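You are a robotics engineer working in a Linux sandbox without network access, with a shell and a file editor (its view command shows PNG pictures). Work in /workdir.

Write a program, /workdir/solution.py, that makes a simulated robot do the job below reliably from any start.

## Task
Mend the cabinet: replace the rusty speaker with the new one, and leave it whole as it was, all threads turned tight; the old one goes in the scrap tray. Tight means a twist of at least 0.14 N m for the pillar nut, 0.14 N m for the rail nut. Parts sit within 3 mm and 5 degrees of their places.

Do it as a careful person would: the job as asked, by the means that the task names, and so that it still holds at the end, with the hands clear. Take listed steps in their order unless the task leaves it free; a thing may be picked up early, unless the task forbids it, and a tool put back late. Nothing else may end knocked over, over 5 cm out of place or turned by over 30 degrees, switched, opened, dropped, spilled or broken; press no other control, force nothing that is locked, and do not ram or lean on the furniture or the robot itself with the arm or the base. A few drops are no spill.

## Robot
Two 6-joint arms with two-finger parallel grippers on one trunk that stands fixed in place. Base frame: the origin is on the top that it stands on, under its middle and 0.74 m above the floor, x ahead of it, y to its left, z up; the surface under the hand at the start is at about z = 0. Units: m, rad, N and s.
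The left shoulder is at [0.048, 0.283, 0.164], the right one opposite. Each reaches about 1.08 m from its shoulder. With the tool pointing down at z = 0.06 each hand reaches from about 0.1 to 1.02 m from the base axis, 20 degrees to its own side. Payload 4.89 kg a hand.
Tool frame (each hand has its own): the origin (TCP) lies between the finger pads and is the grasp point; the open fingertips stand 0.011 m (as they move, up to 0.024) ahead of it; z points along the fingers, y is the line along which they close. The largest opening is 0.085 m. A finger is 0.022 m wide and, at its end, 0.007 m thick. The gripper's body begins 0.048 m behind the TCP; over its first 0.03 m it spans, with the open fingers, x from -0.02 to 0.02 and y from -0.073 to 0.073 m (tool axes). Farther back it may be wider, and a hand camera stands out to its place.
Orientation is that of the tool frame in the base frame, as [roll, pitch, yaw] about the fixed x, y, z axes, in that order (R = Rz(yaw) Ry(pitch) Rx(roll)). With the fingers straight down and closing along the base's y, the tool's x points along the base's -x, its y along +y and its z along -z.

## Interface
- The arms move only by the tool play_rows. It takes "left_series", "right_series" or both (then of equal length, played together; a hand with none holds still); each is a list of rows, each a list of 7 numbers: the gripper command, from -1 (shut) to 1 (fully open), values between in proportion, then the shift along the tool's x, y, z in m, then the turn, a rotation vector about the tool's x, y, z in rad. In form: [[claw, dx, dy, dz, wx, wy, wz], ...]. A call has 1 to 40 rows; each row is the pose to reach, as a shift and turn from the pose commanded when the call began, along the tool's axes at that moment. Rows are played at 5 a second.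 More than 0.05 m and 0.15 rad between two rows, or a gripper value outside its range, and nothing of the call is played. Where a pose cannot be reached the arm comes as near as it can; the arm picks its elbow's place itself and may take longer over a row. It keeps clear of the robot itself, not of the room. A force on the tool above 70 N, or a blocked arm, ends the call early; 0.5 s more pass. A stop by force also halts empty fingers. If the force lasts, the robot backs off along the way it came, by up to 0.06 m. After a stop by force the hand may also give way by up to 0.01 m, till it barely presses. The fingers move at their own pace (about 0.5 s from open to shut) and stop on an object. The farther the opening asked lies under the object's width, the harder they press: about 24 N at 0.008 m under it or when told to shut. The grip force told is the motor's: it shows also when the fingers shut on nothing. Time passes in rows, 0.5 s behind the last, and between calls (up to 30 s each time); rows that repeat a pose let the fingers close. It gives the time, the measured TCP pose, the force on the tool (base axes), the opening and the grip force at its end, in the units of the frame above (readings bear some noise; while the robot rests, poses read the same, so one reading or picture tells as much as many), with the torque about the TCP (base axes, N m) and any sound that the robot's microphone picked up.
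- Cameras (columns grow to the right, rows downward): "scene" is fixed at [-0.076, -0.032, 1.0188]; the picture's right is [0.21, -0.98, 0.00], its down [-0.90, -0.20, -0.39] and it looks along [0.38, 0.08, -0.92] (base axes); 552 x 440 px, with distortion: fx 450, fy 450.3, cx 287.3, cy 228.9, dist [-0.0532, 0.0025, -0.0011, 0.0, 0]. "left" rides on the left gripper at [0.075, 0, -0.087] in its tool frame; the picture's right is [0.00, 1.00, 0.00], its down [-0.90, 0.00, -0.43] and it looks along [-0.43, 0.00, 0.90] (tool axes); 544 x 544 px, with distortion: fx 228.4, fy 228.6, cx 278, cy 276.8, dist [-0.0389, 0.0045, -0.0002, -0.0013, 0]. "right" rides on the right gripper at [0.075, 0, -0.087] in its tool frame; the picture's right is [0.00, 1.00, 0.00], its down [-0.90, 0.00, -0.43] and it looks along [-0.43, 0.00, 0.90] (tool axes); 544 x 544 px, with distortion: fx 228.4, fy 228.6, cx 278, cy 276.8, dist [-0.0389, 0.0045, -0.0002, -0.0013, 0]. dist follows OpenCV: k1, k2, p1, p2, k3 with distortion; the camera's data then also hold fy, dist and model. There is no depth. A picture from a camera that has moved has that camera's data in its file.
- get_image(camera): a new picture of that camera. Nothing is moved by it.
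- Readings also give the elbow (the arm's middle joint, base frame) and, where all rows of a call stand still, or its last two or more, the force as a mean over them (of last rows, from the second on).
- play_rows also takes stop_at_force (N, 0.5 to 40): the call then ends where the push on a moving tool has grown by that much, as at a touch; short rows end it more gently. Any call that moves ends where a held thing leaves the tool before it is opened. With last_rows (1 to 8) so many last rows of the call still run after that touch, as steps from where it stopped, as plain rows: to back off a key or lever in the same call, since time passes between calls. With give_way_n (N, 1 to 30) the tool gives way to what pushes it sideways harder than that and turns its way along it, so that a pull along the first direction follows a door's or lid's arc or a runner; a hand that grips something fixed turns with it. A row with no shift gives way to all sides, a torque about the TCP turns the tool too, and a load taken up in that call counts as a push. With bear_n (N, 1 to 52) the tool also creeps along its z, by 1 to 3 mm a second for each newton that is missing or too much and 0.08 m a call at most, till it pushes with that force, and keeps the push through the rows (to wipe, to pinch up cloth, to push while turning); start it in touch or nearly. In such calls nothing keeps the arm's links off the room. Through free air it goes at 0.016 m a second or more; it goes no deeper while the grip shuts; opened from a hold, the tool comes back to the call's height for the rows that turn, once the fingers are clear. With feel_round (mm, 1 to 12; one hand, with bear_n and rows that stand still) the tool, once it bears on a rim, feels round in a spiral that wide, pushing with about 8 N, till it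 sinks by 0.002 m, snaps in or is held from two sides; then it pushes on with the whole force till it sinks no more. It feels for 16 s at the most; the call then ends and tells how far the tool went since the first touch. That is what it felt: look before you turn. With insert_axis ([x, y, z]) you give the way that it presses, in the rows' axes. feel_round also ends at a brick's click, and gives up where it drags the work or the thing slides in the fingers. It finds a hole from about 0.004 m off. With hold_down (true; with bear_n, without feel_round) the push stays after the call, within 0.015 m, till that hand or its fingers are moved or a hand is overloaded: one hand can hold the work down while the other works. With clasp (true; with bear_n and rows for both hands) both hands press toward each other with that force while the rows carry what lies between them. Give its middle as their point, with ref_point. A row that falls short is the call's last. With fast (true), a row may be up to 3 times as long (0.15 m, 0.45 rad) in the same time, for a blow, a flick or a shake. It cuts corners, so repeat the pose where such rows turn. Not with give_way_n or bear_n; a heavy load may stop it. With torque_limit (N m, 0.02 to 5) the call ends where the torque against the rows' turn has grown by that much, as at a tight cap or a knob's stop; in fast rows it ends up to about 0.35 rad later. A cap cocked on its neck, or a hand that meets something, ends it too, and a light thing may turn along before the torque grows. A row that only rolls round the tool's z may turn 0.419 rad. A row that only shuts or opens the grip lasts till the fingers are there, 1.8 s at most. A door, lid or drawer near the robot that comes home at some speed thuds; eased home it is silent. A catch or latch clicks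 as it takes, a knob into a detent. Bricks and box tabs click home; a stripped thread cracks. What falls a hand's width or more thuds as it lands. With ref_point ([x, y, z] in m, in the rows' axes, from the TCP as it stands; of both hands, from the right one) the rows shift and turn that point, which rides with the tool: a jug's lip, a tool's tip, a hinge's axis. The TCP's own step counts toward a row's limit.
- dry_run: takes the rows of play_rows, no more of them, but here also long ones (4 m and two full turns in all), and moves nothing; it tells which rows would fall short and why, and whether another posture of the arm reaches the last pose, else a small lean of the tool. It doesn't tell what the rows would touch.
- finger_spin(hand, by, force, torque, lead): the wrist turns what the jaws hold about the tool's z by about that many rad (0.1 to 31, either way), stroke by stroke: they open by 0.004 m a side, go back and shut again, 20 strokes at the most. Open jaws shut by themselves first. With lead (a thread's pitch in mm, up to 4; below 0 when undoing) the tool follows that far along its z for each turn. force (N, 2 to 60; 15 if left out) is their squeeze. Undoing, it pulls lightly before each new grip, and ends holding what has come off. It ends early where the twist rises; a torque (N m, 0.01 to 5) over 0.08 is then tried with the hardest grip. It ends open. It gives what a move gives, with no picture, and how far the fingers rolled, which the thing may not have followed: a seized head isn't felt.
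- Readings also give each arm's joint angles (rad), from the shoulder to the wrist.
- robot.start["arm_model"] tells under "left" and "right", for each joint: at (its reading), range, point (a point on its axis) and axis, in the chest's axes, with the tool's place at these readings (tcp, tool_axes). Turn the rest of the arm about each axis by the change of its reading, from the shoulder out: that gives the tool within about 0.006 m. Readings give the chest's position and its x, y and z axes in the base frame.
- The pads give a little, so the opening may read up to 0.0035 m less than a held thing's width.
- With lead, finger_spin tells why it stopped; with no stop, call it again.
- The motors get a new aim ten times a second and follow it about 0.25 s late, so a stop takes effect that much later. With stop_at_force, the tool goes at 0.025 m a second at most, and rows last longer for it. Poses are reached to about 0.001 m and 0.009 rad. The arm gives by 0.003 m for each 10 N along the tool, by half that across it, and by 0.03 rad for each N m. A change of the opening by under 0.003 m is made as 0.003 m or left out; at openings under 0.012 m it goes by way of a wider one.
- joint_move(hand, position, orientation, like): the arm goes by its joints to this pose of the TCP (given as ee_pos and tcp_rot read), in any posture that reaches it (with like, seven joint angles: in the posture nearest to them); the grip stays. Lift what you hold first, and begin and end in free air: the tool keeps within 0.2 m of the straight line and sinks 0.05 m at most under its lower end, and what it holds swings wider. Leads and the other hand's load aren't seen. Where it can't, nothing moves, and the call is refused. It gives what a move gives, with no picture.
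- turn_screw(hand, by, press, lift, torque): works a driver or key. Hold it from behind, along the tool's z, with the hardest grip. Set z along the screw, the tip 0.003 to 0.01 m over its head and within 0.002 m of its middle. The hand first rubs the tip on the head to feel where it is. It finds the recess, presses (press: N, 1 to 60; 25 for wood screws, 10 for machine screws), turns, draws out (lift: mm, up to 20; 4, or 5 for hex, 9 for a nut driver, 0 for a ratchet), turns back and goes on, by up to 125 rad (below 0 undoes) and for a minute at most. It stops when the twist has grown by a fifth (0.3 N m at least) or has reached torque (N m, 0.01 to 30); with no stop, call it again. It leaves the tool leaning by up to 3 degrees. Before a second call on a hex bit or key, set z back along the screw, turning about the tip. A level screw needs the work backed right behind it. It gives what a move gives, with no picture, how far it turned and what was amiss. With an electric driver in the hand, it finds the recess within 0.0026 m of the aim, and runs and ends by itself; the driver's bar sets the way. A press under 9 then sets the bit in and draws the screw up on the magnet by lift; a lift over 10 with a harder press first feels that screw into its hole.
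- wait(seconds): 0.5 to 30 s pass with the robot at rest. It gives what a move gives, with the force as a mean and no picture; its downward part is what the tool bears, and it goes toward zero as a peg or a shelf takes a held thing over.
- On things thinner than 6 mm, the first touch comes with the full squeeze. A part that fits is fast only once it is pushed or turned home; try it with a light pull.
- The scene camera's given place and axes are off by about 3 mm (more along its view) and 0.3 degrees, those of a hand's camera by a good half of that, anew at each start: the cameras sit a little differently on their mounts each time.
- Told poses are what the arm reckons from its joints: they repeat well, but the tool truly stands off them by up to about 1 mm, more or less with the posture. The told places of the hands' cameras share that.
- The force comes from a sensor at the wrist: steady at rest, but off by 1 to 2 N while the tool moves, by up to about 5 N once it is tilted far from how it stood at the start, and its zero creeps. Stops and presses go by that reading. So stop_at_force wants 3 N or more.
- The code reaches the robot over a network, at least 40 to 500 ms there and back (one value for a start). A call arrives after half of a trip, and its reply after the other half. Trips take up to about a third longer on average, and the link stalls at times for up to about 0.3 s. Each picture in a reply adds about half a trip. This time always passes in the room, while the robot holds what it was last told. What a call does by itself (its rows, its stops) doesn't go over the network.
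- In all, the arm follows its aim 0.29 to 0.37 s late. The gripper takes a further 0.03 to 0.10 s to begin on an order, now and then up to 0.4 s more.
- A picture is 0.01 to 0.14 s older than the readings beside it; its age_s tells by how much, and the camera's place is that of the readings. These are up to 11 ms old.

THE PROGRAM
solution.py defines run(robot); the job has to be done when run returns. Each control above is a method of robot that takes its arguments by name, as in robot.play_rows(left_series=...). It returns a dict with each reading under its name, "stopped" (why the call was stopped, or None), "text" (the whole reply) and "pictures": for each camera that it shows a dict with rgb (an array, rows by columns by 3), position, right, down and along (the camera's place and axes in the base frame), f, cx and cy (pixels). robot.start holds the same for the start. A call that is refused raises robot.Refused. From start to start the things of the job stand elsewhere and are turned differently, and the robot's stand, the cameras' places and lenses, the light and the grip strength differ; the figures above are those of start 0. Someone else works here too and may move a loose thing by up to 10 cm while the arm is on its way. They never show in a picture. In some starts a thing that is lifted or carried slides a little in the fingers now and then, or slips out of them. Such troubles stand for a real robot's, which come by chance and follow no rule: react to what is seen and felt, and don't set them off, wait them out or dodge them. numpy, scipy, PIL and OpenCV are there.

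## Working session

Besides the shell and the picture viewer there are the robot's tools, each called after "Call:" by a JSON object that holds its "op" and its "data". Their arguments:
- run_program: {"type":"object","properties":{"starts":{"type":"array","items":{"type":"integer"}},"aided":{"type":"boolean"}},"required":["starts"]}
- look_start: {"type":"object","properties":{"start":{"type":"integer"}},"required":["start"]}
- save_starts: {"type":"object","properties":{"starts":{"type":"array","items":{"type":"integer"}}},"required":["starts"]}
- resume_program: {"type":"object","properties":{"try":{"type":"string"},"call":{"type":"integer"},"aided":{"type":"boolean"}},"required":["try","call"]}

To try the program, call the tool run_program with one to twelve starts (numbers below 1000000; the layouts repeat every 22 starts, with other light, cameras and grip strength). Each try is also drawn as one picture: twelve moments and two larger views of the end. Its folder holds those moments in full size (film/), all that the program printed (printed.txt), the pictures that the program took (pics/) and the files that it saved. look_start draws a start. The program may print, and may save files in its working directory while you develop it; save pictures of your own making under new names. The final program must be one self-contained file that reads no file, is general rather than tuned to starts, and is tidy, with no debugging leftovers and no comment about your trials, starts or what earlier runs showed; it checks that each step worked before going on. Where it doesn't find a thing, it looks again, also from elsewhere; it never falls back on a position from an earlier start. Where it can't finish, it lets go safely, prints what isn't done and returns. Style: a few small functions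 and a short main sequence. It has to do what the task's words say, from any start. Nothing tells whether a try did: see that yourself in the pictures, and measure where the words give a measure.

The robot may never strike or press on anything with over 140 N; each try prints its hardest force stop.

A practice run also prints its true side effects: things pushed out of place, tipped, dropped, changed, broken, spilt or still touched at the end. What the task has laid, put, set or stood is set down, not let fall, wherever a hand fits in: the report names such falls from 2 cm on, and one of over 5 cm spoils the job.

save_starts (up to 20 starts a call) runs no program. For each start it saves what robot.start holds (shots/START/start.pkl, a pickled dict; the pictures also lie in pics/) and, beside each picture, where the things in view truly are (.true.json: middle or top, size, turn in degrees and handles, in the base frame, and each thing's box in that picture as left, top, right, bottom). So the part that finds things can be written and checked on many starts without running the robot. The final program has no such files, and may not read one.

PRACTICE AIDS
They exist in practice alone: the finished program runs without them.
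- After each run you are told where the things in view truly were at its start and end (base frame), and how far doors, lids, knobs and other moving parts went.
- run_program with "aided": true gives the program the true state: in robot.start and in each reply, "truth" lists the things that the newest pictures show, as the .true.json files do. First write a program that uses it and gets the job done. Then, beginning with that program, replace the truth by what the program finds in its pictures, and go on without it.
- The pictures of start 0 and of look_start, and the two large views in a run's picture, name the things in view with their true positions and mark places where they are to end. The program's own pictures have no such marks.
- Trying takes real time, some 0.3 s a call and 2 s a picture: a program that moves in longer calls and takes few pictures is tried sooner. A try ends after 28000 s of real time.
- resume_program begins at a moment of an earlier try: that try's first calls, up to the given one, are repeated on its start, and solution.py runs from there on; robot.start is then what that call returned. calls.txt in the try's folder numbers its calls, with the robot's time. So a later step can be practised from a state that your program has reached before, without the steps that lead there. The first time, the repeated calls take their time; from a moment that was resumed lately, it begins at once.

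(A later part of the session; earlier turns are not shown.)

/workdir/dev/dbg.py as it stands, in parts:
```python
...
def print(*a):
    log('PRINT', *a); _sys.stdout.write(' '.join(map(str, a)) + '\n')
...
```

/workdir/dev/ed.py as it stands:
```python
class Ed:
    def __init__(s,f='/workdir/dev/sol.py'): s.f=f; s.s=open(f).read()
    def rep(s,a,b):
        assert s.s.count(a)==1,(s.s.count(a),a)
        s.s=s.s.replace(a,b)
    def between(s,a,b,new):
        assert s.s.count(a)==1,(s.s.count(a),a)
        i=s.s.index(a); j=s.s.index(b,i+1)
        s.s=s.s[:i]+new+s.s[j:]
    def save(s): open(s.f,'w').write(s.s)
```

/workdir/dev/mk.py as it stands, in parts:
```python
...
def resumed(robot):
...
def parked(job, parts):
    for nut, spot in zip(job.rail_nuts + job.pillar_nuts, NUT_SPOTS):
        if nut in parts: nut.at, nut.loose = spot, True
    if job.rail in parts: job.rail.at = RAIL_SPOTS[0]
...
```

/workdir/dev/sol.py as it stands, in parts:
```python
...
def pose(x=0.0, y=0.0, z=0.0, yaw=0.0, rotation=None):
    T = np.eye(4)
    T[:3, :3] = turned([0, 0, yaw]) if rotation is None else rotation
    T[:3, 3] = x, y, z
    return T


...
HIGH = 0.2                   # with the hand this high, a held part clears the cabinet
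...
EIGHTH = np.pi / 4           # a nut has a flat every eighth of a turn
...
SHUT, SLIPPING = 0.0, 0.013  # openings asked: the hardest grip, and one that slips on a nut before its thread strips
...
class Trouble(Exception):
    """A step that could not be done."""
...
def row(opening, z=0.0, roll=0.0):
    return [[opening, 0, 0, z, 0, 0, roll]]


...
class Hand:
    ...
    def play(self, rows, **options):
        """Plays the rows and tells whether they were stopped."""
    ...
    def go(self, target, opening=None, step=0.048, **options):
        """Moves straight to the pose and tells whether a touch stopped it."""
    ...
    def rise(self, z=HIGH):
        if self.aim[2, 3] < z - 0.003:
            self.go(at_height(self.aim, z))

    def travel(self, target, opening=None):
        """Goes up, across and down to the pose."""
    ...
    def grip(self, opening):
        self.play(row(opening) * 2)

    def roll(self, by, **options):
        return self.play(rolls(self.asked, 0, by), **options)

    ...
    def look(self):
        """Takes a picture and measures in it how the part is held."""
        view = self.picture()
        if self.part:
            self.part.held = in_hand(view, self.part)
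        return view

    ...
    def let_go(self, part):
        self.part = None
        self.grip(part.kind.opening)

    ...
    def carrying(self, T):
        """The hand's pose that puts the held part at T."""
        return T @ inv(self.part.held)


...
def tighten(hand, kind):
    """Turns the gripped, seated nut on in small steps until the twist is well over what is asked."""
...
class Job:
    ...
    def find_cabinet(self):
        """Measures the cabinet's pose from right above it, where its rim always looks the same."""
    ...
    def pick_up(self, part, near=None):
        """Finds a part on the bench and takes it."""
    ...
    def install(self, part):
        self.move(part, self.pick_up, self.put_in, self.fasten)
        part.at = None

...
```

Call:
{"op": "run_program", "data": {"starts": [51,58,60,61,62,63,64,65,66,67,68,69], "aided": true}}

```text
start 51: the program ran to its end; ended at 1469 s after 592 calls; force stops 0; side effects: none; picture: runs/014_start51/film.png
truly, at the start (base frame, m): practice cabinet middle [0.213, -0.043, 0.054], turned -85.0 degrees; new speaker middle [0.071, 0.224, 0.026], turned -101.0 degrees; back rail middle [0.201, -0.044, 0.09], turned -85.0 degrees; pillar nut middle [0.156, -0.006, 0.05], turned -85.0 degrees; pillar nut middle [0.239, 0.001, 0.05], turned -85.0 degrees; pillar nut middle [0.162, -0.09, 0.05], turned -85.0 degrees; pillar nut middle [0.246, -0.083, 0.05], turned -85.0 degrees; rail nut middle [0.19, 0.084, 0.104], turned -85.0 degrees; rail nut middle [0.211, -0.173, 0.104], turned -85.0 degrees; rusty speaker middle [0.201, -0.044, 0.042], turned -85.0 degrees; scrap tray top [0.243, 0.25, 0.004], turned -90.0 degrees; leaflet middle [0.512, -0.081, 0.133], turned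 -84.0 degrees
truly, at the end (base frame, m): practice cabinet middle [0.211, -0.046, 0.054], turned -86.0 degrees; new speaker middle [0.199, -0.047, 0.042], turned -85.0 degrees; back rail middle [0.199, -0.047, 0.09], turned -86.0 degrees; pillar nut middle [0.154, -0.008, 0.05], turned -61.0 degrees; pillar nut middle [0.237, -0.002, 0.05], turned -37.0 degrees; pillar nut middle [0.16, -0.092, 0.05], turned -35.0 degrees; pillar nut middle [0.244, -0.085, 0.05], turned -36.0 degrees; rail nut middle [0.189, 0.082, 0.104], turned -90.0 degrees; rail nut middle [0.208, -0.175, 0.104], turned -43.0 degrees; rusty speaker middle [0.244, 0.248, 0.03], turned -90.0 degrees; scrap tray middle [0.243, 0.25, 0.014], turned -90.0 degrees; leaflet middle [0.512, -0.081, 0.133], turned -84.0 degrees
The speaker is replaced and all nuts are tight.

start 58: the program ran to its end; ended at 1389 s after 597 calls; force stops 0; side effects: none; picture: runs/014_start58/film.png
truly, at the start (base frame, m): practice cabinet middle [0.187, -0.048, 0.054], turned -91.0 degrees; new speaker middle [0.059, 0.238, 0.026], turned -44.0 degrees; back rail middle [0.174, -0.047, 0.09], turned -91.0 degrees; pillar nut middle [0.133, -0.005, 0.05], turned -91.0 degrees; pillar nut middle [0.217, -0.006, 0.05], turned -91.0 degrees; pillar nut middle [0.132, -0.089, 0.05], turned -91.0 degrees; pillar nut middle [0.216, -0.09, 0.05], turned -91.0 degrees; rail nut middle [0.176, 0.082, 0.104], turned -91.0 degrees; rail nut middle [0.173, -0.176, 0.104], turned -91.0 degrees; rusty speaker middle [0.174, -0.047, 0.042], turned -91.0 degrees; scrap tray top [0.243, 0.25, 0.004], turned -90.0 degrees; leaflet middle [0.549, -0.137, 0.133], turned -94.0 degrees
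truly, at the end (base frame, m): practice cabinet middle [0.185, -0.049, 0.054], turned -90.0 degrees; new speaker middle [0.173, -0.049, 0.042], turned -90.0 degrees; back rail middle [0.172, -0.049, 0.09], turned -91.0 degrees; pillar nut middle [0.13, -0.007, 0.05], turned -88.0 degrees; pillar nut middle [0.214, -0.008, 0.05], turned -77.0 degrees; pillar nut middle [0.13, -0.091, 0.05], turned -98.0 degrees; pillar nut middle [0.214, -0.092, 0.05], turned -46.0 degrees; rail nut middle [0.173, 0.08, 0.104], turned -75.0 degrees; rail nut middle [0.171, -0.178, 0.104], turned -51.0 degrees; rusty speaker middle [0.243, 0.249, 0.03], turned -90.0 degrees; scrap tray top [0.243, 0.25, 0.004], turned -90.0 degrees; scrap tray middle [0.243, 0.25, 0.014], turned -90.0 degrees
The speaker is replaced and all nuts are tight.

start 60: the program ran to its end; ended at 1286 s after 607 calls; force stops 0; side effects: none; picture: runs/014_start60/film.png
truly, at the start (base frame, m): practice cabinet middle [0.201, -0.047, 0.054], turned -89.0 degrees; new speaker middle [0.07, 0.19, 0.026], turned -99.0 degrees; back rail middle [0.188, -0.047, 0.09], turned -89.0 degrees; pillar nut middle [0.145, -0.006, 0.05], turned -89.0 degrees; pillar nut middle [0.229, -0.004, 0.05], turned -89.0 degrees; pillar nut middle [0.147, -0.09, 0.05], turned -89.0 degrees; pillar nut middle [0.231, -0.088, 0.05], turned -89.0 degrees; rail nut middle [0.185, 0.082, 0.104], turned -89.0 degrees; rail nut middle [0.191, -0.176, 0.104], turned -89.0 degrees; rusty speaker middle [0.188, -0.047, 0.042], turned -89.0 degrees; scrap tray top [0.243, 0.25, 0.004], turned -90.0 degrees; leaflet middle [0.548, 0.067, 0.133], turned -92.0 degrees; scrap tray middle [0.243, 0.25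, 0.014], turned -90.0 degrees
truly, at the end (base frame, m): practice cabinet middle [0.198, -0.049, 0.054], turned -89.0 degrees; new speaker middle [0.186, -0.05, 0.042], turned -89.0 degrees; back rail middle [0.186, -0.05, 0.09], turned -89.0 degrees; pillar nut middle [0.143, -0.008, 0.05], turned -65.0 degrees; pillar nut middle [0.227, -0.006, 0.05], turned -93.0 degrees; pillar nut middle [0.145, -0.092, 0.05], turned -88.0 degrees; pillar nut middle [0.229, -0.09, 0.05], turned -47.0 degrees; rail nut middle [0.184, 0.08, 0.104], turned -102.0 degrees; rusty speaker middle [0.242, 0.25, 0.03], turned -90.0 degrees; scrap tray middle [0.243, 0.25, 0.014], turned -90.0 degrees; leaflet middle [0.548, 0.067, 0.133], turned -92.0 degrees
The speaker is replaced and all nuts are tight.

start 61: the program ran to its end; ended at 1359 s after 594 calls; force stops 0; side effects: none; picture: runs/014_start61/film.png
truly, at the start (base frame, m): practice cabinet middle [0.204, -0.055, 0.054], turned -97.0 degrees; new speaker middle [0.063, 0.197, 0.026], turned -78.0 degrees; back rail middle [0.192, -0.054, 0.09], turned -97.0 degrees; pillar nut middle [0.155, -0.007, 0.05], turned -97.0 degrees; pillar nut middle [0.238, -0.017, 0.05], turned -97.0 degrees; pillar nut middle [0.145, -0.09, 0.05], turned -97.0 degrees; pillar nut middle [0.228, -0.1, 0.05], turned -97.0 degrees; rail nut middle [0.207, 0.074, 0.104], turned -97.0 degrees; rail nut middle [0.176, -0.182, 0.104], turned -97.0 degrees; rusty speaker middle [0.192, -0.054, 0.042], turned -97.0 degrees; scrap tray top [0.243, 0.25, 0.004], turned -90.0 degrees; leaflet middle [0.548, -0.001, 0.133], turned -84.0 degrees
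truly, at the end (base frame, m): practice cabinet middle [0.202, -0.057, 0.054], turned -97.0 degrees; new speaker middle [0.189, -0.055, 0.042], turned -97.0 degrees; back rail middle [0.189, -0.055, 0.09], turned -97.0 degrees; pillar nut middle [0.153, -0.008, 0.05], turned -74.0 degrees; pillar nut middle [0.236, -0.019, 0.05], turned -76.0 degrees; pillar nut middle [0.143, -0.092, 0.05], turned -94.0 degrees; pillar nut middle [0.226, -0.102, 0.05], turned -75.0 degrees; rail nut middle [0.205, 0.073, 0.104], turned -97.0 degrees; rail nut middle [0.174, -0.183, 0.104], turned -79.0 degrees; rusty speaker middle [0.243, 0.25, 0.03], turned -90.0 degrees; scrap tray top [0.243, 0.25, 0.004], turned -90.0 degrees; scrap tray middle [0.243, 0.25, 0.014], turned -90.0 degrees; leaflet middle [0.548, -0.001, 0.133], turned -84.0 degrees
The speaker is replaced and all nuts are tight.

start 62: the program ran to its end; ended at 1297 s after 597 calls; force stops 0; side effects: none; picture: runs/014_start62/film.png
truly, at the start (base frame, m): practice cabinet middle [0.204, -0.012, 0.054], turned -92.0 degrees; new speaker middle [0.072, 0.261, 0.026], turned -92.0 degrees; back rail middle [0.191, -0.012, 0.09], turned -92.0 degrees; pillar nut middle [0.151, 0.032, 0.05], turned -92.0 degrees; pillar nut middle [0.235, 0.029, 0.05], turned -92.0 degrees; pillar nut middle [0.148, -0.052, 0.05], turned -92.0 degrees; pillar nut middle [0.231, -0.055, 0.05], turned -92.0 degrees; rail nut middle [0.196, 0.117, 0.104], turned -92.0 degrees; rail nut middle [0.186, -0.14, 0.104], turned -92.0 degrees; rusty speaker middle [0.191, -0.012, 0.042], turned -92.0 degrees; scrap tray top [0.243, 0.25, 0.004], turned -90.0 degrees; leaflet middle [0.539, -0.083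, 0.133], turned -87.0 degrees; scrap tray middle [0.243, 0.25, 0.014], turned -90.0 degrees
truly, at the end (base frame, m): practice cabinet middle [0.201, -0.013, 0.054], turned -92.0 degrees; new speaker middle [0.189, -0.013, 0.042], turned -93.0 degrees; back rail middle [0.189, -0.013, 0.09], turned -93.0 degrees; pillar nut middle [0.148, 0.031, 0.05], turned -73.0 degrees; pillar nut middle [0.232, 0.027, 0.05], turned -72.0 degrees; pillar nut middle [0.145, -0.053, 0.05], turned -69.0 degrees; pillar nut middle [0.229, -0.056, 0.05], turned -81.0 degrees; rail nut middle [0.194, 0.116, 0.104], turned -82.0 degrees; rail nut middle [0.183, -0.142, 0.104], turned -72.0 degrees; rusty speaker middle [0.243, 0.248, 0.03], turned -90.0 degrees; scrap tray middle [0.243, 0.25, 0.014], turned -90.0 degrees; leaflet middle [0.539, -0.083, 0.133], turned -87.0 degrees
The speaker is replaced and all nuts are tight.

start 63: the program ran to its end; ended at 1509 s after 597 calls; force stops 0; side effects: none; picture: runs/014_start63/film.png
truly, at the start (base frame, m): practice cabinet middle [0.225, -0.016, 0.054], turned -91.0 degrees; back rail middle [0.212, -0.015, 0.09], turned -91.0 degrees; pillar nut middle [0.171, 0.027, 0.05], turned -91.0 degrees; pillar nut middle [0.255, 0.026, 0.05], turned -91.0 degrees; pillar nut middle [0.169, -0.057, 0.05], turned -91.0 degrees; pillar nut middle [0.253, -0.058, 0.05], turned -91.0 degrees; rail nut middle [0.214, 0.114, 0.104], turned -91.0 degrees; rail nut middle [0.21, -0.144, 0.104], turned -91.0 degrees; rusty speaker middle [0.212, -0.015, 0.042], turned -91.0 degrees; leaflet middle [0.5, -0.026, 0.133], turned -79.0 degrees
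truly, at the end (base frame, m): practice cabinet middle [0.223, -0.017, 0.054], turned -91.0 degrees; new speaker middle [0.211, -0.017, 0.042], turned -91.0 degrees; back rail middle [0.211, -0.017, 0.09], turned -91.0 degrees; pillar nut middle [0.169, 0.026, 0.05], turned -66.0 degrees; pillar nut middle [0.253, 0.024, 0.05], turned -92.0 degrees; pillar nut middle [0.168, -0.058, 0.05], turned -93.0 degrees; pillar nut middle [0.252, -0.06, 0.05], turned -70.0 degrees; rail nut middle [0.213, 0.112, 0.104], turned -101.0 degrees; rail nut middle [0.208, -0.146, 0.104], turned -53.0 degrees; rusty speaker middle [0.243, 0.249, 0.03], turned -90.0 degrees; scrap tray middle [0.243, 0.25, 0.014], turned -90.0 degrees; leaflet middle [0.5, -0.026, 0.133], turned -79.0 degrees
The speaker is replaced and all nuts are tight.

start 64: the program ran to its end; ended at 1468 s after 581 calls; force stops 0; side effects: none; picture: runs/014_start64/film.png
truly, at the start (base frame, m): practice cabinet middle [0.218, -0.036, 0.054], turned -81.0 degrees; new speaker middle [0.061, 0.23, 0.026], turned -56.0 degrees; back rail middle [0.205, -0.038, 0.09], turned -81.0 degrees; pillar nut middle [0.157, -0.003, 0.05], turned -81.0 degrees; pillar nut middle [0.24, 0.01, 0.05], turned -81.0 degrees; pillar nut middle [0.17, -0.086, 0.05], turned -81.0 degrees; pillar nut middle [0.253, -0.073, 0.05], turned -81.0 degrees; rail nut middle [0.185, 0.09, 0.104], turned -81.0 degrees; rail nut middle [0.225, -0.165, 0.104], turned -81.0 degrees; rusty speaker middle [0.205, -0.038, 0.042], turned -81.0 degrees; scrap tray top [0.243, 0.25, 0.004], turned -90.0 degrees; leaflet middle [0.524, -0.114, 0.133], turned -96.0 degrees; scrap tray middle [0.243, 0.25,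 0.014], turned -90.0 degrees
truly, at the end (base frame, m): practice cabinet middle [0.214, -0.041, 0.054], turned -82.0 degrees; new speaker middle [0.202, -0.044, 0.042], turned -81.0 degrees; back rail middle [0.202, -0.043, 0.09], turned -81.0 degrees; pillar nut middle [0.154, -0.008, 0.05], turned -89.0 degrees; pillar nut middle [0.237, 0.004, 0.05], turned -48.0 degrees; pillar nut middle [0.166, -0.091, 0.05], turned -58.0 degrees; pillar nut middle [0.249, -0.079, 0.05], turned -36.0 degrees; rail nut middle [0.183, 0.084, 0.104], turned -134.0 degrees; rail nut middle [0.221, -0.171, 0.104], turned -49.0 degrees; rusty speaker middle [0.242, 0.249, 0.03], turned -90.0 degrees; scrap tray middle [0.243, 0.25, 0.014], turned -90.0 degrees; leaflet middle [0.524, -0.114, 0.133], turned -96.0 degrees
The speaker is replaced and all nuts are tight.

start 65: the program ran to its end; ended at 1363 s after 609 calls; force stops 0; side effects: none; picture: runs/014_start65/film.png
truly, at the start (base frame, m): practice cabinet middle [0.228, -0.035, 0.054], turned -109.0 degrees; new speaker middle [0.063, 0.245, 0.026], turned -102.0 degrees; back rail middle [0.216, -0.031, 0.09], turned -109.0 degrees; pillar nut middle [0.191, 0.023, 0.05], turned -109.0 degrees; pillar nut middle [0.27, -0.005, 0.05], turned -109.0 degrees; pillar nut middle [0.163, -0.057, 0.05], turned -109.0 degrees; pillar nut middle [0.242, -0.084, 0.05], turned -109.0 degrees; rail nut middle [0.259, 0.091, 0.104], turned -109.0 degrees; rail nut middle [0.174, -0.153, 0.104], turned -109.0 degrees; rusty speaker middle [0.216, -0.031, 0.042], turned -109.0 degrees; scrap tray top [0.243, 0.25, 0.004], turned -90.0 degrees; leaflet middle [0.526, -0.079, 0.133], turned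 -96.0 degrees; scrap tray middle [0.243, 0.25, 0.014], turned -90.0 degrees
truly, at the end (base frame, m): practice cabinet middle [0.225, -0.038, 0.054], turned -109.0 degrees; new speaker middle [0.214, -0.034, 0.042], turned -109.0 degrees; back rail middle [0.213, -0.034, 0.09], turned -109.0 degrees; pillar nut middle [0.188, 0.02, 0.05], turned -112.0 degrees; pillar nut middle [0.267, -0.008, 0.05], turned -94.0 degrees; pillar nut middle [0.16, -0.059, 0.05], turned -113.0 degrees; pillar nut middle [0.239, -0.087, 0.05], turned -89.0 degrees; rail nut middle [0.256, 0.088, 0.104], turned -130.0 degrees; rail nut middle [0.171, -0.155, 0.104], turned -107.0 degrees; rusty speaker middle [0.244, 0.25, 0.03], turned -90.0 degrees; scrap tray middle [0.243, 0.25, 0.014], turned -90.0 degrees; leaflet middle [0.526, -0.079, 0.133], turned -96.0 degrees
The speaker is replaced and all nuts are tight.

start 66: the program ran to its end; ended at 1265 s after 597 calls; force stops 0; side effects: none; picture: runs/014_start66/film.png
truly, at the start (base frame, m): practice cabinet middle [0.2, -0.043, 0.054], turned -96.0 degrees; new speaker middle [0.081, 0.194, 0.026], turned -62.0 degrees; back rail middle [0.187, -0.042, 0.09], turned -96.0 degrees; pillar nut middle [0.15, 0.004, 0.05], turned -96.0 degrees; pillar nut middle [0.233, -0.004, 0.05], turned -96.0 degrees; pillar nut middle [0.141, -0.079, 0.05], turned -96.0 degrees; pillar nut middle [0.225, -0.088, 0.05], turned -96.0 degrees; rail nut middle [0.2, 0.087, 0.104], turned -96.0 degrees; rail nut middle [0.174, -0.17, 0.104], turned -96.0 degrees; rusty speaker middle [0.187, -0.042, 0.042], turned -96.0 degrees; scrap tray top [0.243, 0.25, 0.004], turned -90.0 degrees; leaflet middle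 [0.521, 0.088, 0.133], turned -104.0 degrees; scrap tray middle [0.243, 0.25, 0.014], turned -90.0 degrees
truly, at the end (base frame, m): practice cabinet middle [0.199, -0.045, 0.054], turned -96.0 degrees; new speaker middle [0.187, -0.043, 0.042], turned -96.0 degrees; back rail middle [0.186, -0.044, 0.09], turned -96.0 degrees; pillar nut middle [0.149, 0.003, 0.05], turned -66.0 degrees; pillar nut middle [0.232, -0.006, 0.05], turned -68.0 degrees; pillar nut middle [0.14, -0.08, 0.05], turned -68.0 degrees; pillar nut middle [0.223, -0.089, 0.05], turned -67.0 degrees; rail nut middle [0.2, 0.085, 0.104], turned -74.0 degrees; rail nut middle [0.172, -0.171, 0.104], turned -57.0 degrees; rusty speaker middle [0.244, 0.25, 0.03], turned -90.0 degrees; scrap tray middle [0.243, 0.25, 0.014], turned -90.0 degrees; leaflet middle [0.521, 0.088, 0.133], turned -104.0 degrees
The speaker is replaced and all nuts are tight.

start 67: the program ran to its end; ended at 1484 s after 589 calls; force stops 0; side effects: none; picture: runs/014_start67/film.png
truly, at the start (base frame, m): practice cabinet middle [0.217, -0.028, 0.054], turned -92.0 degrees; new speaker middle [0.045, 0.22, 0.026], turned -102.0 degrees; back rail middle [0.204, -0.028, 0.09], turned -92.0 degrees; pillar nut middle [0.164, 0.016, 0.05], turned -92.0 degrees; pillar nut middle [0.248, 0.012, 0.05], turned -92.0 degrees; pillar nut middle [0.161, -0.068, 0.05], turned -92.0 degrees; pillar nut middle [0.245, -0.072, 0.05], turned -92.0 degrees; rail nut middle [0.21, 0.101, 0.104], turned -92.0 degrees; rail nut middle [0.199, -0.157, 0.104], turned -92.0 degrees; rusty speaker middle [0.204, -0.028, 0.042], turned -92.0 degrees; scrap tray top [0.243, 0.25, 0.004], turned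 -90.0 degrees; leaflet middle [0.517, -0.096, 0.133], turned -89.0 degrees
truly, at the end (base frame, m): practice cabinet middle [0.215, -0.031, 0.054], turned -92.0 degrees; new speaker middle [0.202, -0.031, 0.042], turned -93.0 degrees; back rail middle [0.202, -0.032, 0.09], turned -92.0 degrees; pillar nut middle [0.162, 0.013, 0.05], turned -82.0 degrees; pillar nut middle [0.246, 0.009, 0.05], turned -75.0 degrees; pillar nut middle [0.159, -0.071, 0.05], turned -82.0 degrees; pillar nut middle [0.243, -0.075, 0.05], turned -61.0 degrees; rail nut middle [0.208, 0.098, 0.104], turned -84.0 degrees; rail nut middle [0.197, -0.16, 0.104], turned -67.0 degrees; rusty speaker middle [0.244, 0.247, 0.03], turned -90.0 degrees; scrap tray top [0.243, 0.25, 0.004], turned -90.0 degrees; scrap tray middle [0.243, 0.25, 0.014], turned -90.0 degrees; leaflet middle [0.517, -0.096, 0.133], turned -89.0 degrees
The speaker is replaced and all nuts are tight.

start 68: the program ran to its end; ended at 1381 s after 597 calls; force stops 0; side effects: none; picture: runs/014_start68/film.png
truly, at the start (base frame, m): practice cabinet middle [0.198, -0.034, 0.054], turned -88.0 degrees; new speaker middle [0.05, 0.221, 0.026], turned -101.0 degrees; back rail middle [0.185, -0.034, 0.09], turned -88.0 degrees; pillar nut middle [0.142, 0.006, 0.05], turned -88.0 degrees; pillar nut middle [0.226, 0.009, 0.05], turned -88.0 degrees; pillar nut middle [0.145, -0.078, 0.05], turned -88.0 degrees; pillar nut middle [0.229, -0.075, 0.05], turned -88.0 degrees; rail nut middle [0.18, 0.095, 0.104], turned -88.0 degrees; rail nut middle [0.191, -0.163, 0.104], turned -88.0 degrees; rusty speaker middle [0.185, -0.034, 0.042], turned -88.0 degrees; scrap tray top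 [0.243, 0.25, 0.004], turned -90.0 degrees; leaflet middle [0.519, 0.016, 0.133], turned -76.0 degrees; scrap tray middle [0.243, 0.25, 0.014], turned -90.0 degrees
truly, at the end (base frame, m): practice cabinet middle [0.196, -0.037, 0.054], turned -88.0 degrees; new speaker middle [0.183, -0.038, 0.042], turned -88.0 degrees; back rail middle [0.184, -0.037, 0.09], turned -88.0 degrees; pillar nut middle [0.14, 0.003, 0.05], turned -82.0 degrees; pillar nut middle [0.224, 0.006, 0.05], turned -85.0 degrees; pillar nut middle [0.143, -0.081, 0.05], turned -72.0 degrees; pillar nut middle [0.227, -0.078, 0.05], turned -38.0 degrees; rail nut middle [0.179, 0.091, 0.104], turned -91.0 degrees; rail nut middle [0.187, -0.166, 0.104], turned -50.0 degrees; rusty speaker middle [0.243, 0.249, 0.03], turned -90.0 degrees; scrap tray middle [0.243, 0.25, 0.014], turned -90.0 degrees; leaflet middle [0.519, 0.016, 0.133], turned -76.0 degrees
The speaker is replaced and all nuts are tight.

start 69: the program ran to its end; ended at 1551 s after 593 calls; force stops 0; side effects: none; picture: runs/014_start69/film.png
truly, at the start (base frame, m): practice cabinet middle [0.231, -0.025, 0.054], turned -72.0 degrees; new speaker middle [0.045, 0.247, 0.026], turned -67.0 degrees; back rail middle [0.219, -0.028, 0.09], turned -72.0 degrees; pillar nut middle [0.166, -0.002, 0.05], turned -72.0 degrees; pillar nut middle [0.245, 0.025, 0.05], turned -72.0 degrees; pillar nut middle [0.192, -0.082, 0.05], turned -72.0 degrees; pillar nut middle [0.272, -0.055, 0.05], turned -72.0 degrees; rail nut middle [0.178, 0.094, 0.104], turned -72.0 degrees; rail nut middle [0.259, -0.151, 0.104], turned -72.0 degrees; rusty speaker middle [0.219, -0.028, 0.042], turned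 -72.0 degrees; scrap tray top [0.243, 0.25, 0.004], turned -90.0 degrees; leaflet middle [0.516, -0.032, 0.133], turned -86.0 degrees
truly, at the end (base frame, m): practice cabinet middle [0.227, -0.026, 0.054], turned -72.0 degrees; new speaker middle [0.216, -0.029, 0.042], turned -72.0 degrees; back rail middle [0.215, -0.03, 0.09], turned -73.0 degrees; pillar nut middle [0.163, -0.002, 0.05], turned -34.0 degrees; pillar nut middle [0.243, 0.023, 0.05], turned -34.0 degrees; pillar nut middle [0.188, -0.082, 0.05], turned -39.0 degrees; pillar nut middle [0.268, -0.057, 0.05], turned -53.0 degrees; rail nut middle [0.176, 0.094, 0.104], turned -36.0 degrees; rail nut middle [0.255, -0.152, 0.104], turned -37.0 degrees; rusty speaker middle [0.243, 0.249, 0.03], turned -90.0 degrees; scrap tray middle [0.243, 0.25, 0.014], turned -90.0 degrees; leaflet middle [0.516, -0.032, 0.133], turned -86.0 degrees
The speaker is replaced and all nuts are tight.
```

```bash
cd /workdir; python3 dev/ana.py runs/014* | cut -c1-190; python3 dev/tq.py runs/014* | awk '{print $1,$2,$5,$10}' | sed 's/014_start//' | awk '{a[$1]=a[$1]" "$3} END{for(k in a) print k,a[k]}' | sort -n
```

```text
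== runs/014_start51 grip 22 twist [0.22, 0.18, 0.18, 0.18, 0.2, 0.17] feel 0 looks 21
    slide 429 line_up.look.p [0.0, -0.3, -66.4, -0.23, 0.04, 0.24] -> [0.0, -0.3, -63.5, -0.23, 0.04, 0.24]  pillar n [237,0,73] y4 t1
   PRINT The speaker is replaced and all nuts are tight.
== runs/014_start58 grip 22 twist [0.26, 0.26, 0.26, 0.24, 0.3, 0.3] feel 0 looks 25
    slide 223 scrap.look.pic None -> [1.0, -0.3, -60.4, 0.11, -0.22, 1.51]  rusty sp [243,248,71] y-89 t0
   PRINT The speaker is replaced and all nuts are tight.
== runs/014_start60 grip 26 twist [0.3, 0.27, 0.29, 0.26, 0.3, 0.28] feel 1 looks 30
   PRINT The speaker is replaced and all nuts are tight.
== runs/014_start61 grip 22 twist [0.23, 0.23, 0.24, 0.23, 0.28, 0.28] feel 0 looks 25
   PRINT The speaker is replaced and all nuts are tight.
== runs/014_start62 grip 20 twist [0.22, 0.24, 0.24, 0.24, 0.34, 0.3] feel 0 looks 19
   PRINT The speaker is replaced and all nuts are tight.
== runs/014_start63 grip 26 twist [0.28, 0.28, 0.28, 0.26, 0.34, 0.28] feel 2 looks 25
   PRINT The speaker is replaced and all nuts are tight.
== runs/014_start64 grip 29 twist [0.25, 0.34, 0.32, 0.26, 0.29, 0.36] feel 3 looks 16
    slide 467 find_cabinet.l None -> [-20.2, -0.1, -29.3, -0.08, -3.48, 0.01]  back rai [198,-21,175] y-81 t3
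   PRINT The speaker is replaced and all nuts are tight.
== runs/014_start65 grip 28 twist [0.3, 0.31, 0.26, 0.32, 0.4, 0.32] feel 0 looks 26
   PRINT The speaker is replaced and all nuts are tight.
== runs/014_start66 grip 18 twist [0.18, 0.16, 0.18, 0.16, 0.2, 0.2] feel 1 looks 27
   PRINT The speaker is replaced and all nuts are tight.
== runs/014_start67 grip 20 twist [0.22, 0.18, 0.2, 0.19, 0.23, 0.24] feel 1 looks 25
   PRINT The speaker is replaced and all nuts are tight.
== runs/014_start68 grip 22 twist [0.2, 0.19, 0.21, 0.2, 0.26, 0.21] feel 0 looks 25
   PRINT The speaker is replaced and all nuts are tight.
== runs/014_start69 grip 37 twist [0.32, 0.29, 0.28, 0.32, 0.28, 0.3] feel 0 looks 22
   PRINT The speaker is replaced and all nuts are tight.
51  41 39 42 42 46
58  46 52 44 42 51
60  48 44 42 49 56
61  45 41 43 45 50
62  35 44 46 47 64
63  43 47 43 46 51
64  44 43 49 47 57
65  46 49 46 50 61
66  36 37 37 40 50
67  38 34 34 29 42
68  40 29 40 42 53
69  48 56 52 51 55
```

View /workdir/runs/014_start60/film.png

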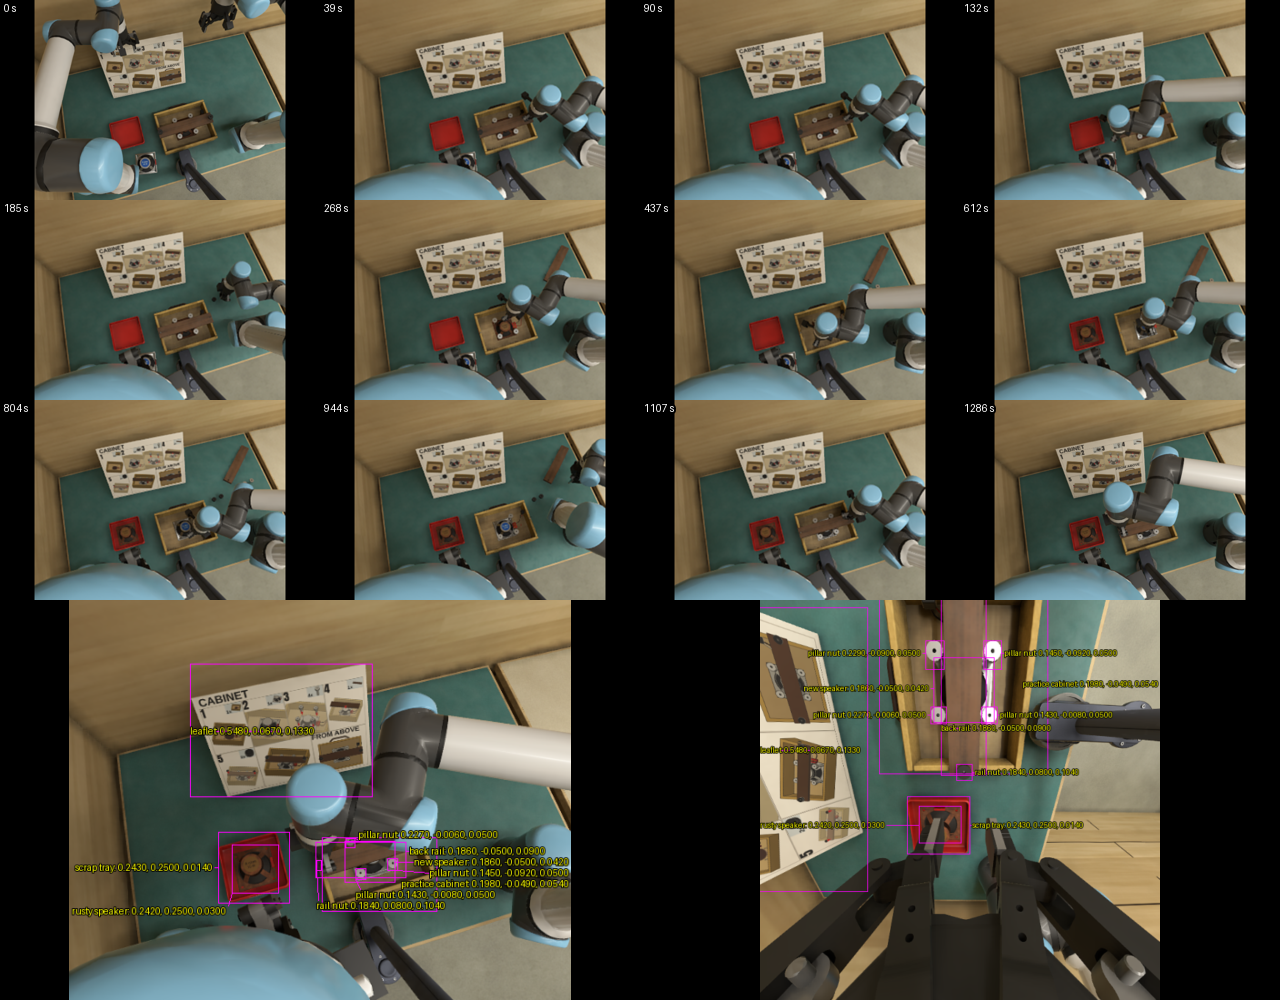

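```bash
cd /workdir && grep -B4 -A1 "tighten" runs/014_start66/log.txt | cut -c1-170 | head -50; grep "hold.grip\|unscrew" runs/014_start66/log.txt | cut -c1-170 | head -24
```

```text
298 fasten.run_down.play t700 [224.3,-88.1,86.0] q0.23 F [-1.0,-2.0,1.9] T [-0.02,-0.16,0.0] w23.6 g20   
299 run_down.roll.play t703 [224.3,-88.1,85.3] q-5.31 F [-0.9,0.2,1.6] T [-0.09,-0.14,0.01] w23.6 g20 {'torque_limit': 0.15}  
300 fasten.run_down.play t709 [225.0,-88.1,85.8] q0.19 F [-1.0,-0.7,4.3] T [-0.04,-0.09,0.01] w23.6 g20   
301 run_down.roll.play t712 [224.2,-88.2,85.1] q-4.17 F [-1.4,0.6,1.7] T [0.03,-0.08,-0.21] w22.0 g17 {'torque_limit': 0.15} STOP12: the torque grew by the amount asked; 
302 fasten.tighten.play t713 [224.2,-88.2,85.1] q-4.26 F [-1.5,0.3,1.8] T [-0.02,-0.19,0.14] w22.4 g17   
303 fasten.tighten.play t714 [224.2,-88.1,85.1] q-4.36 F [-0.7,0.4,1.2] T [-0.09,-0.15,0.21] w22.4 g17   
304 fasten.tighten.play t716 [224.2,-88.1,85.1] q-4.46 F [-1.2,0.5,1.8] T [-0.03,-0.21,0.15] w23.2 g18   
305 tighten.grip.play t717 [224.2,-88.1,85.0] q-4.46 F [-1.4,0.4,1.8] T [-0.03,-0.21,0.0] w32.0 g0   
306 rise.go.play t718 [224.3,-88.0,115.1] q-4.46 F [-1.1,0.3,1.4] T [-0.05,-0.18,0.01] w32.0 g0   
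--
350 fasten.run_down.play t799 [140.5,-79.6,85.9] q0.32 F [1.0,-1.8,1.9] T [-0.11,-0.05,0.02] w23.6 g20   
351 run_down.roll.play t802 [140.4,-79.8,85.0] q-5.22 F [-0.6,0.4,1.4] T [-0.06,-0.12,0.03] w23.6 g20 {'torque_limit': 0.15}  
352 fasten.run_down.play t807 [140.6,-79.8,85.3] q0.28 F [-1.2,0.3,1.9] T [-0.09,-0.17,0.01] w23.6 g20   
353 run_down.roll.play t810 [140.4,-79.8,84.8] q-3.45 F [-0.7,0.8,1.3] T [-0.1,-0.14,-0.24] w22.0 g17 {'torque_limit': 0.15} STOP11: the torque grew by the amount asked; 
354 fasten.tighten.play t812 [140.3,-79.8,84.8] q-3.54 F [-0.6,0.2,1.8] T [-0.08,-0.04,0.18] w22.4 g17   
355 fasten.tighten.play t813 [140.2,-79.7,84.8] q-3.64 F [-1.1,0.4,1.7] T [-0.07,-0.19,0.15] w22.8 g18   
356 fasten.tighten.play t814 [140.1,-79.7,84.8] q-3.74 F [-0.6,0.1,1.5] T [-0.05,-0.01,0.13] w23.2 g19   
357 tighten.grip.play t816 [140.1,-79.7,84.7] q-3.75 F [-0.6,-0.1,1.4] T [-0.02,-0.11,0.0] w32.4 g0   
358 rise.go.play t816 [139.6,-80.2,115.0] q-3.75 F [-0.7,0.7,1.2] T [-0.1,-0.11,-0.01] w32.4 g0   
--
398 fasten.run_down.play t897 [149.7,3.8,85.7] q0.49 F [-3.1,-0.3,2.0] T [-0.05,-0.14,0.03] w23.6 g20   
399 run_down.roll.play t900 [148.9,4.4,85.1] q-5.04 F [-3.8,0.3,1.5] T [0.0,-0.16,0.02] w23.6 g20 {'torque_limit': 0.15}  
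400 fasten.run_down.play t906 [150.0,4.0,84.7] q0.46 F [-0.9,-1.1,1.5] T [-0.08,-0.06,0.03] w23.6 g20   
401 run_down.roll.play t908 [149.7,2.8,84.0] q-3.40 F [-2.2,-0.2,2.2] T [-0.02,-0.03,-0.22] w22.4 g18 {'torque_limit': 0.15} STOP12: the torque grew by the amount asked; 
402 fasten.tighten.play t910 [150.6,2.5,83.9] q-3.48 F [-1.0,-1.2,1.8] T [-0.01,-0.07,0.18] w22.0 g17   
403 fasten.tighten.play t911 [150.5,2.3,83.8] q-3.58 F [-0.8,-0.9,1.4] T [-0.03,-0.06,0.19] w22.4 g18   
404 fasten.tighten.play t912 [150.2,2.3,83.7] q-3.68 F [-0.8,-3.9,2.6] T [0.0,-0.04,0.17] w23.2 g18   
405 tighten.grip.play t914 [150.1,2.2,83.7] q-3.68 F [-0.2,-0.0,2.0] T [-0.02,-0.04,0.01] w32.0 g0   
406 rise.go.play t915 [150.3,3.0,114.4] q-3.69 F [-1.0,-0.3,1.2] T [0.05,-0.16,0.0] w32.0 g0   
--
446 fasten.run_down.play t995 [232.5,-5.5,86.3] q0.32 F [0.2,-1.5,1.6] T [0.0,-0.1,0.02] w23.6 g20   
447 run_down.roll.play t998 [232.5,-5.3,85.2] q-5.23 F [-1.1,-4.2,1.8] T [-0.02,-0.14,0.03] w23.6 g20 {'torque_limit': 0.15}  
448 fasten.run_down.play t1004 [232.4,-5.4,84.9] q0.28 F [-0.2,-1.3,1.4] T [-0.06,-0.12,0.02] w23.6 g20   
449 run_down.roll.play t1007 [233.0,-5.7,84.3] q-3.47 F [-0.7,-0.3,1.6] T [-0.04,-0.1,-0.2] w22.4 g17 {'torque_limit': 0.15} STOP12: the torque grew by the amount asked; 
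450 fasten.tighten.play t1008 [232.9,-5.7,84.3] q-3.55 F [-0.6,0.3,1.4] T [-0.07,-0.07,0.17] w22.4 g17   
451 fasten.tighten.play t1009 [232.9,-5.8,84.3] q-3.66 F [-1.1,0.1,1.7] T [-0.05,-0.15,0.15] w22.8 g18   
452 fasten.tighten.play t1010 [232.8,-5.8,84.2] q-3.75 F [-0.7,-0.2,1.5] T [-0.01,-0.08,0.14] w23.2 g20   
453 fasten.tighten.play t1012 [232.8,-5.8,84.2] q-3.86 F [-0.7,0.4,1.5] T [-0.04,-0.11,0.12] w23.6 g20   
454 tighten.grip.play t1013 [232.8,-5.8,84.1] q-3.86 F [-0.7,0.5,1.3] T [-0.05,-0.1,-0.01] w32.4 g0   
455 rise.go.play t1014 [232.8,-5.9,114.3] q-3.86 F [-0.7,0.2,0.8] T [-0.03,-0.1,-0.01] w32.8 g0   
--
527 fasten.run_down.play t1132 [173.4,-171.6,124.5] q0.06 F [-1.5,-0.5,3.8] T [0.0,-0.03,0.03] w22.0 g16   
528 run_down.roll.play t1136 [173.0,-171.3,123.6] q-5.47 F [-1.3,-0.7,2.1] T [-0.04,-0.17,0.0] w22.0 g16 {'torque_limit': 0.15}  
529 fasten.run_down.play t1141 [173.2,-171.8,123.1] q0.02 F [-1.2,0.1,3.3] T [-0.18,-0.09,0.01] w22.0 g18   
530 run_down.roll.play t1144 [171.8,-171.3,122.5] q-3.84 F [-1.5,-1.1,1.8] T [0.05,-0.2,-0.19] w22.4 g18 {'torque_limit': 0.15} STOP12: the torque grew by the amount aske
531 fasten.tighten.play t1145 [171.7,-171.2,122.4] q-3.92 F [-0.5,-0.2,1.2] T [0.1,-0.27,0.11] w22.0 g18   
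532 fasten.tighten.play t1146 [171.7,-171.1,122.4] q-4.02 F [-0.3,0.4,1.5] T [-0.06,-0.1,0.14] w22.4 g17   
533 fasten.tighten.play t1148 [171.8,-171.0,122.4] q-4.12 F [-0.0,0.7,1.5] T [-0.09,-0.02,0.2] w22.4 g18   
534 fasten.tighten.play t1149 [171.8,-170.8,122.3] q-4.22 F [-0.5,0.4,1.3] T [0.07,-0.12,0.21] w22.8 g18   
535 fasten.tighten.play t1150 [172.1,-170.8,122.5] q-4.32 F [-0.5,1.3,1.6] T [-0.13,-0.01,0.13] w23.2 g20   
23 take_out.unscrew.play t33 [174.9,-170.3,122.4] q-1.67 F [-0.8,-0.0,0.6] T [0.02,-0.11,0.01] w32.4 g0   
24 take_out.unscrew.play t41 [174.3,-170.2,123.4] q0.37 F [0.2,0.9,-5.2] T [-0.02,-0.2,-0.01] w22.8 g20   
25 take_out.unscrew.play t49 [174.5,-170.1,124.0] q0.50 F [0.2,1.2,-5.2] T [-0.02,-0.13,0.02] w23.6 g20   
26 take_out.unscrew.play t58 [174.3,-170.1,125.0] q0.45 F [0.2,0.5,-5.2] T [0.01,-0.11,-0.01] w22.8 g20   
27 take_out.unscrew.play t66 [174.6,-170.2,125.7] q0.39 F [0.5,1.2,-5.3] T [0.02,-0.04,-0.02] w23.6 g20   
28 take_out.unscrew.play t74 [174.7,-170.1,126.2] q0.35 F [-0.0,1.7,-5.4] T [-0.05,-0.17,0.0] w22.8 g19   
29 take_out.unscrew.play t83 [174.5,-170.0,127.1] q0.47 F [0.1,2.3,-5.6] T [-0.07,-0.13,0.02] w23.6 g20   
30 take_out.unscrew.play t91 [174.3,-170.4,129.8] q0.42 F [-0.6,-0.2,-0.1] T [0.02,-0.07,-0.01] w23.2 g20   
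31 unscrew.on_thread.play t93 [174.7,-170.2,132.7] q0.42 F [-0.5,0.0,-0.0] T [-0.01,-0.04,0.0] w23.2 g20   
32 hold.grip.play t94 [174.7,-170.2,132.6] q0.42 F [-0.4,0.1,-0.1] T [0.01,-0.08,0.0] w23.2 g20   
52 take_out.unscrew.play t117 [200.5,86.8,122.4] q-1.67 F [-0.8,0.6,1.3] T [-0.09,-0.1,0.01] w32.0 g0   
53 take_out.unscrew.play t124 [200.5,86.5,123.1] q0.90 F [0.2,1.0,-4.3] T [0.03,-0.07,0.03] w23.6 g20   
54 take_out.unscrew.play t133 [200.6,86.9,123.8] q0.84 F [-1.0,1.0,-4.6] T [-0.02,-0.24,-0.02] w22.8 g20   
55 take_out.unscrew.play t141 [200.3,86.5,124.8] q0.79 F [0.0,1.3,-4.8] T [-0.05,-0.1,0.03] w23.6 g20   
56 take_out.unscrew.play t150 [200.4,86.9,125.6] q0.92 F [-0.8,1.2,-4.6] T [-0.01,-0.18,0.0] w22.4 g20   
57 take_out.unscrew.play t158 [200.2,86.8,126.0] q0.87 F [-0.4,1.7,-4.7] T [-0.11,-0.15,0.01] w24.0 g19   
58 take_out.unscrew.play t167 [200.5,86.7,127.2] q0.82 F [-0.6,0.9,-4.7] T [0.01,-0.14,-0.01] w22.4 g20   
59 take_out.unscrew.play t175 [200.0,86.3,130.5] q0.77 F [-0.9,-0.0,0.6] T [0.01,-0.11,0.0] w24.0 g20   
60 unscrew.on_thread.play t176 [200.0,86.7,132.3] q0.77 F [-1.0,-0.5,0.6] T [0.05,-0.15,0.0] w24.0 g20   
61 hold.grip.play t178 [200.0,86.7,132.3] q0.77 F [-0.9,-0.5,0.6] T [0.02,-0.14,0.0] w24.0 g20   
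81 hold.grip.play t203 [185.8,-61.1,107.6] q-1.68 F [-0.9,-0.5,2.8] T [0.1,-0.01,0.05] w52.0 g20   
100 take_out.unscrew.play t228 [224.8,-87.4,84.8] q-1.68 F [-0.8,0.3,0.7] T [-0.05,-0.1,0.0] w32.4 g0   
101 take_out.unscrew.play t235 [224.6,-87.7,85.7] q0.55 F [0.2,0.8,-4.6] T [-0.03,-0.07,0.02] w23.6 g20   
102 take_out.unscrew.play t243 [224.8,-87.8,86.2] q0.50 F [0.4,0.3,-5.1] T [0.0,-0.04,0.03] w22.0 g20   
```

```bash
cd /workdir && cat > tmp/e.py <<'E'
import sys; sys.path.insert(0,'/workdir/dev')
from ed import Ed
e=Ed()
e.between('''def tighten(''','''# ------------------------------------------------------------''','''def tighten(hand, kind):
    """Grips the seated nut hard and turns it on in small steps until the twist is well over what is asked."""
    hand.grip(kind.opening)
    for _ in range(3):
        if hand.room_cw < 2 * EIGHTH:
            hand.roll(2 * EIGHTH)
        hand.grip(SHUT)
        twists, most = [], 0.0
        while len(twists) < 15 and most < 0.24:
            hand.play(row(SHUT, 0, -0.1) * 3)
            twists.append(hand.twist)
            most = max(most, sum(twists[-3:]) / 3)
        hand.grip(kind.opening)
        if most > 0.17:
            return
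    raise Trouble("a nut doesn't get tight")


''')
e.save()
E
python3 tmp/e.py; grep -n "install\|fasten.look\|pick_up.picture" runs/014_start66/log.txt | cut -c1-100; cat > dev/exp.py <<'E'

def _run(robot):
    job = resumed(robot); hand = job.hand
    parked(job, job.rail_nuts + job.pillar_nuts + [job.rail])
    job.install(job.pillar_nuts[0])
    def show(tag):
        hand.let_go(part); hand.rise(0.24); hand.look()
        print(tag, [(t['name'], np.round(np.array(t['centre'])*1e3).tolist(), t['yaw'], t['tilt']) for t in robot.truth if 'nut' in t['name']])
    part = job.pillar_nuts[1]; job.pick_up(part); job.find_cabinet(); show('above magnet')
    part = job.pillar_nuts[2]; job.pick_up(part); job.find_cabinet(); hand.go(hand.carrying(job.cabinet @ pose(0.003, 0, 0.03) @ part.home)); show('near stud')
    part = job.pillar_nuts[3]; job.pick_up(part); hand.travel(job.cabinet @ pose(0.1, 0.04, HIGH)); show('in the corner')
    part = job.rail_nuts[0]; job.pick_up(part); hand.travel(job.cabinet @ pose(-0.09, -0.03, HIGH)); show('rail nut inside')
    part = job.rail_nuts[1]; job.pick_up(part); hand.travel(pose(0.3, -0.22, HIGH, -1.8)); show('rail nut on mat')
    job.find_cabinet()
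    hand.travel(job.cabinet @ pose(z=HIGH, yaw=-np.pi)); hand.look()
E
python3 dev/mk.py runs/014_start66 dev/exp.py
```

```text
397:255 fasten.look.picture LOOK new spea [187,-42,42] y-96 t0
416:265 move.pick_up.picture LOOK 
452:286 fasten.look.picture LOOK pillar n [224,-88,55] y-121 t0
490:317 move.pick_up.picture LOOK pillar n [321,-395,31] y-38 t1
526:338 fasten.look.picture LOOK practice [199,-44,54] y-96 t0; pillar n [140,-80,55] y-121 t0
564:369 move.pick_up.picture LOOK 
592:386 fasten.look.picture LOOK pillar n [149,4,55] y-119 t0; pillar n [224,-89,50] y-67 t0
630:417 move.pick_up.picture LOOK pillar n [334,-485,31] y-36 t1
658:434 fasten.look.picture LOOK new spea [187,-43,42] y-95 t0; pillar n [149,3,50] y-66 t0; pillar 
734:484 fasten.look.picture LOOK back rai [186,-44,90] y-96 t0
753:494 move.pick_up.picture LOOK rail nut [300,-258,9] y-21 t1
789:515 fasten.look.picture LOOK practice [198,-45,54] y-96 t0; new spea [186,-43,42] y-96 t0; pilla
829:548 move.pick_up.picture LOOK rail nut [308,-304,9] y-39 t0
865:569 fasten.look.picture LOOK rail nut [200,85,109] y-122 t0
```

Call:
{"op": "resume_program", "data": {"try": "014_start66", "call": 255, "aided": true}}

```text
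start 66: the program ran to its end; ended at 833 s after 147 calls; force stops 0; side effects: none; picture: runs/015_start66/film.png
truly, at the start (base frame, m): practice cabinet middle [0.2, -0.043, 0.054], turned -96.0 degrees; new speaker middle [0.081, 0.194, 0.026], turned -62.0 degrees; back rail middle [0.187, -0.042, 0.09], turned -96.0 degrees; pillar nut middle [0.15, 0.004, 0.05], turned -96.0 degrees; pillar nut middle [0.233, -0.004, 0.05], turned -96.0 degrees; pillar nut middle [0.141, -0.079, 0.05], turned -96.0 degrees; pillar nut middle [0.225, -0.088, 0.05], turned -96.0 degrees; rail nut middle [0.2, 0.087, 0.104], turned -96.0 degrees; rail nut middle [0.174, -0.17, 0.104], turned -96.0 degrees; rusty speaker middle [0.187, -0.042, 0.042], turned -96.0 degrees; scrap tray top [0.243, 0.25, 0.004], turned -90.0 degrees; leaflet middle [0.521, 0.088, 0.133], turned -104.0 degrees; scrap tray middle [0.243, 0.25, 0.014], turned -90.0 degrees
truly, at the end (base frame, m): practice cabinet middle [0.199, -0.044, 0.054], turned -96.0 degrees; new speaker middle [0.187, -0.042, 0.042], turned -96.0 degrees; back rail middle [0.48, -0.473, 0.006], turned -46.0 degrees; pillar nut middle [0.16, 0.028, 0.025], turned -172.0 degrees; pillar nut middle [0.183, -0.155, 0.025], turned 73.0 degrees; pillar nut middle [0.198, -0.055, 0.075], turned -34.0 degrees; pillar nut middle [0.223, -0.089, 0.05], turned -73.0 degrees; rail nut middle [0.498, -0.275, 0.009], turned -173.0 degrees; rail nut middle [0.156, 0.061, 0.027], turned 53.0 degrees; rusty speaker middle [0.244, 0.25, 0.03], turned -90.0 degrees; scrap tray middle [0.243, 0.25, 0.014], turned -90.0 degrees; leaflet middle [0.521, 0.088, 0.133], turned -104.0 degrees
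above magnet [('pillar nut', [328.0, -439.0, 31.0], -36.0, 0), ('pillar nut', [334.0, -485.0, 31.0], -36.0, 0), ('pillar nut', [185.0, -43.0, 99.0], -34.0, 0), ('pillar nut', [223.0, -89.0, 50.0], -73.0, 0), ('rail nut', [307.0, -304.0, 9.0], -39.0, 0), ('rail nut', [299.0, -258.0, 9.0], -21.0, 0)]
near stud [('pillar nut', [157.0, 29.0, 25.0], -77.0, 84), ('pillar nut', [334.0, -485.0, 31.0], -36.0, 0), ('pillar nut', [198.0, -55.0, 75.0], -34.0, 80), ('pillar nut', [223.0, -89.0, 50.0], -73.0, 0), ('rail nut', [307.0, -304.0, 9.0], -39.0, 0), ('rail nut', [299.0, -258.0, 9.0], -21.0, 0)]
in the corner [('pillar nut', [157.0, 29.0, 25.0], -77.0, 84), ('pillar nut', [183.0, -155.0, 25.0], 73.0, 84), ('pillar nut', [198.0, -55.0, 75.0], -34.0, 80), ('pillar nut', [223.0, -89.0, 50.0], -73.0, 0), ('rail nut', [307.0, -304.0, 9.0], -39.0, 0), ('rail nut', [299.0, -258.0, 9.0], -21.0, 0)]
rail nut inside [('pillar nut', [160.0, 28.0, 25.0], -172.0, 84), ('pillar nut', [183.0, -155.0, 25.0], 73.0, 84), ('pillar nut', [198.0, -55.0, 75.0], -34.0, 80), ('pillar nut', [223.0, -89.0, 50.0], -73.0, 0), ('rail nut', [307.0, -304.0, 9.0], -39.0, 0), ('rail nut', [156.0, 61.0, 27.0], 53.0, 90)]
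rail nut on mat [('pillar nut', [160.0, 28.0, 25.0], -172.0, 84), ('pillar nut', [183.0, -155.0, 25.0], 73.0, 84), ('pillar nut', [198.0, -55.0, 75.0], -34.0, 80), ('pillar nut', [223.0, -89.0, 50.0], -73.0, 0), ('rail nut', [498.0, -275.0, 9.0], -173.0, 180), ('rail nut', [156.0, 61.0, 27.0], 53.0, 90)]
```

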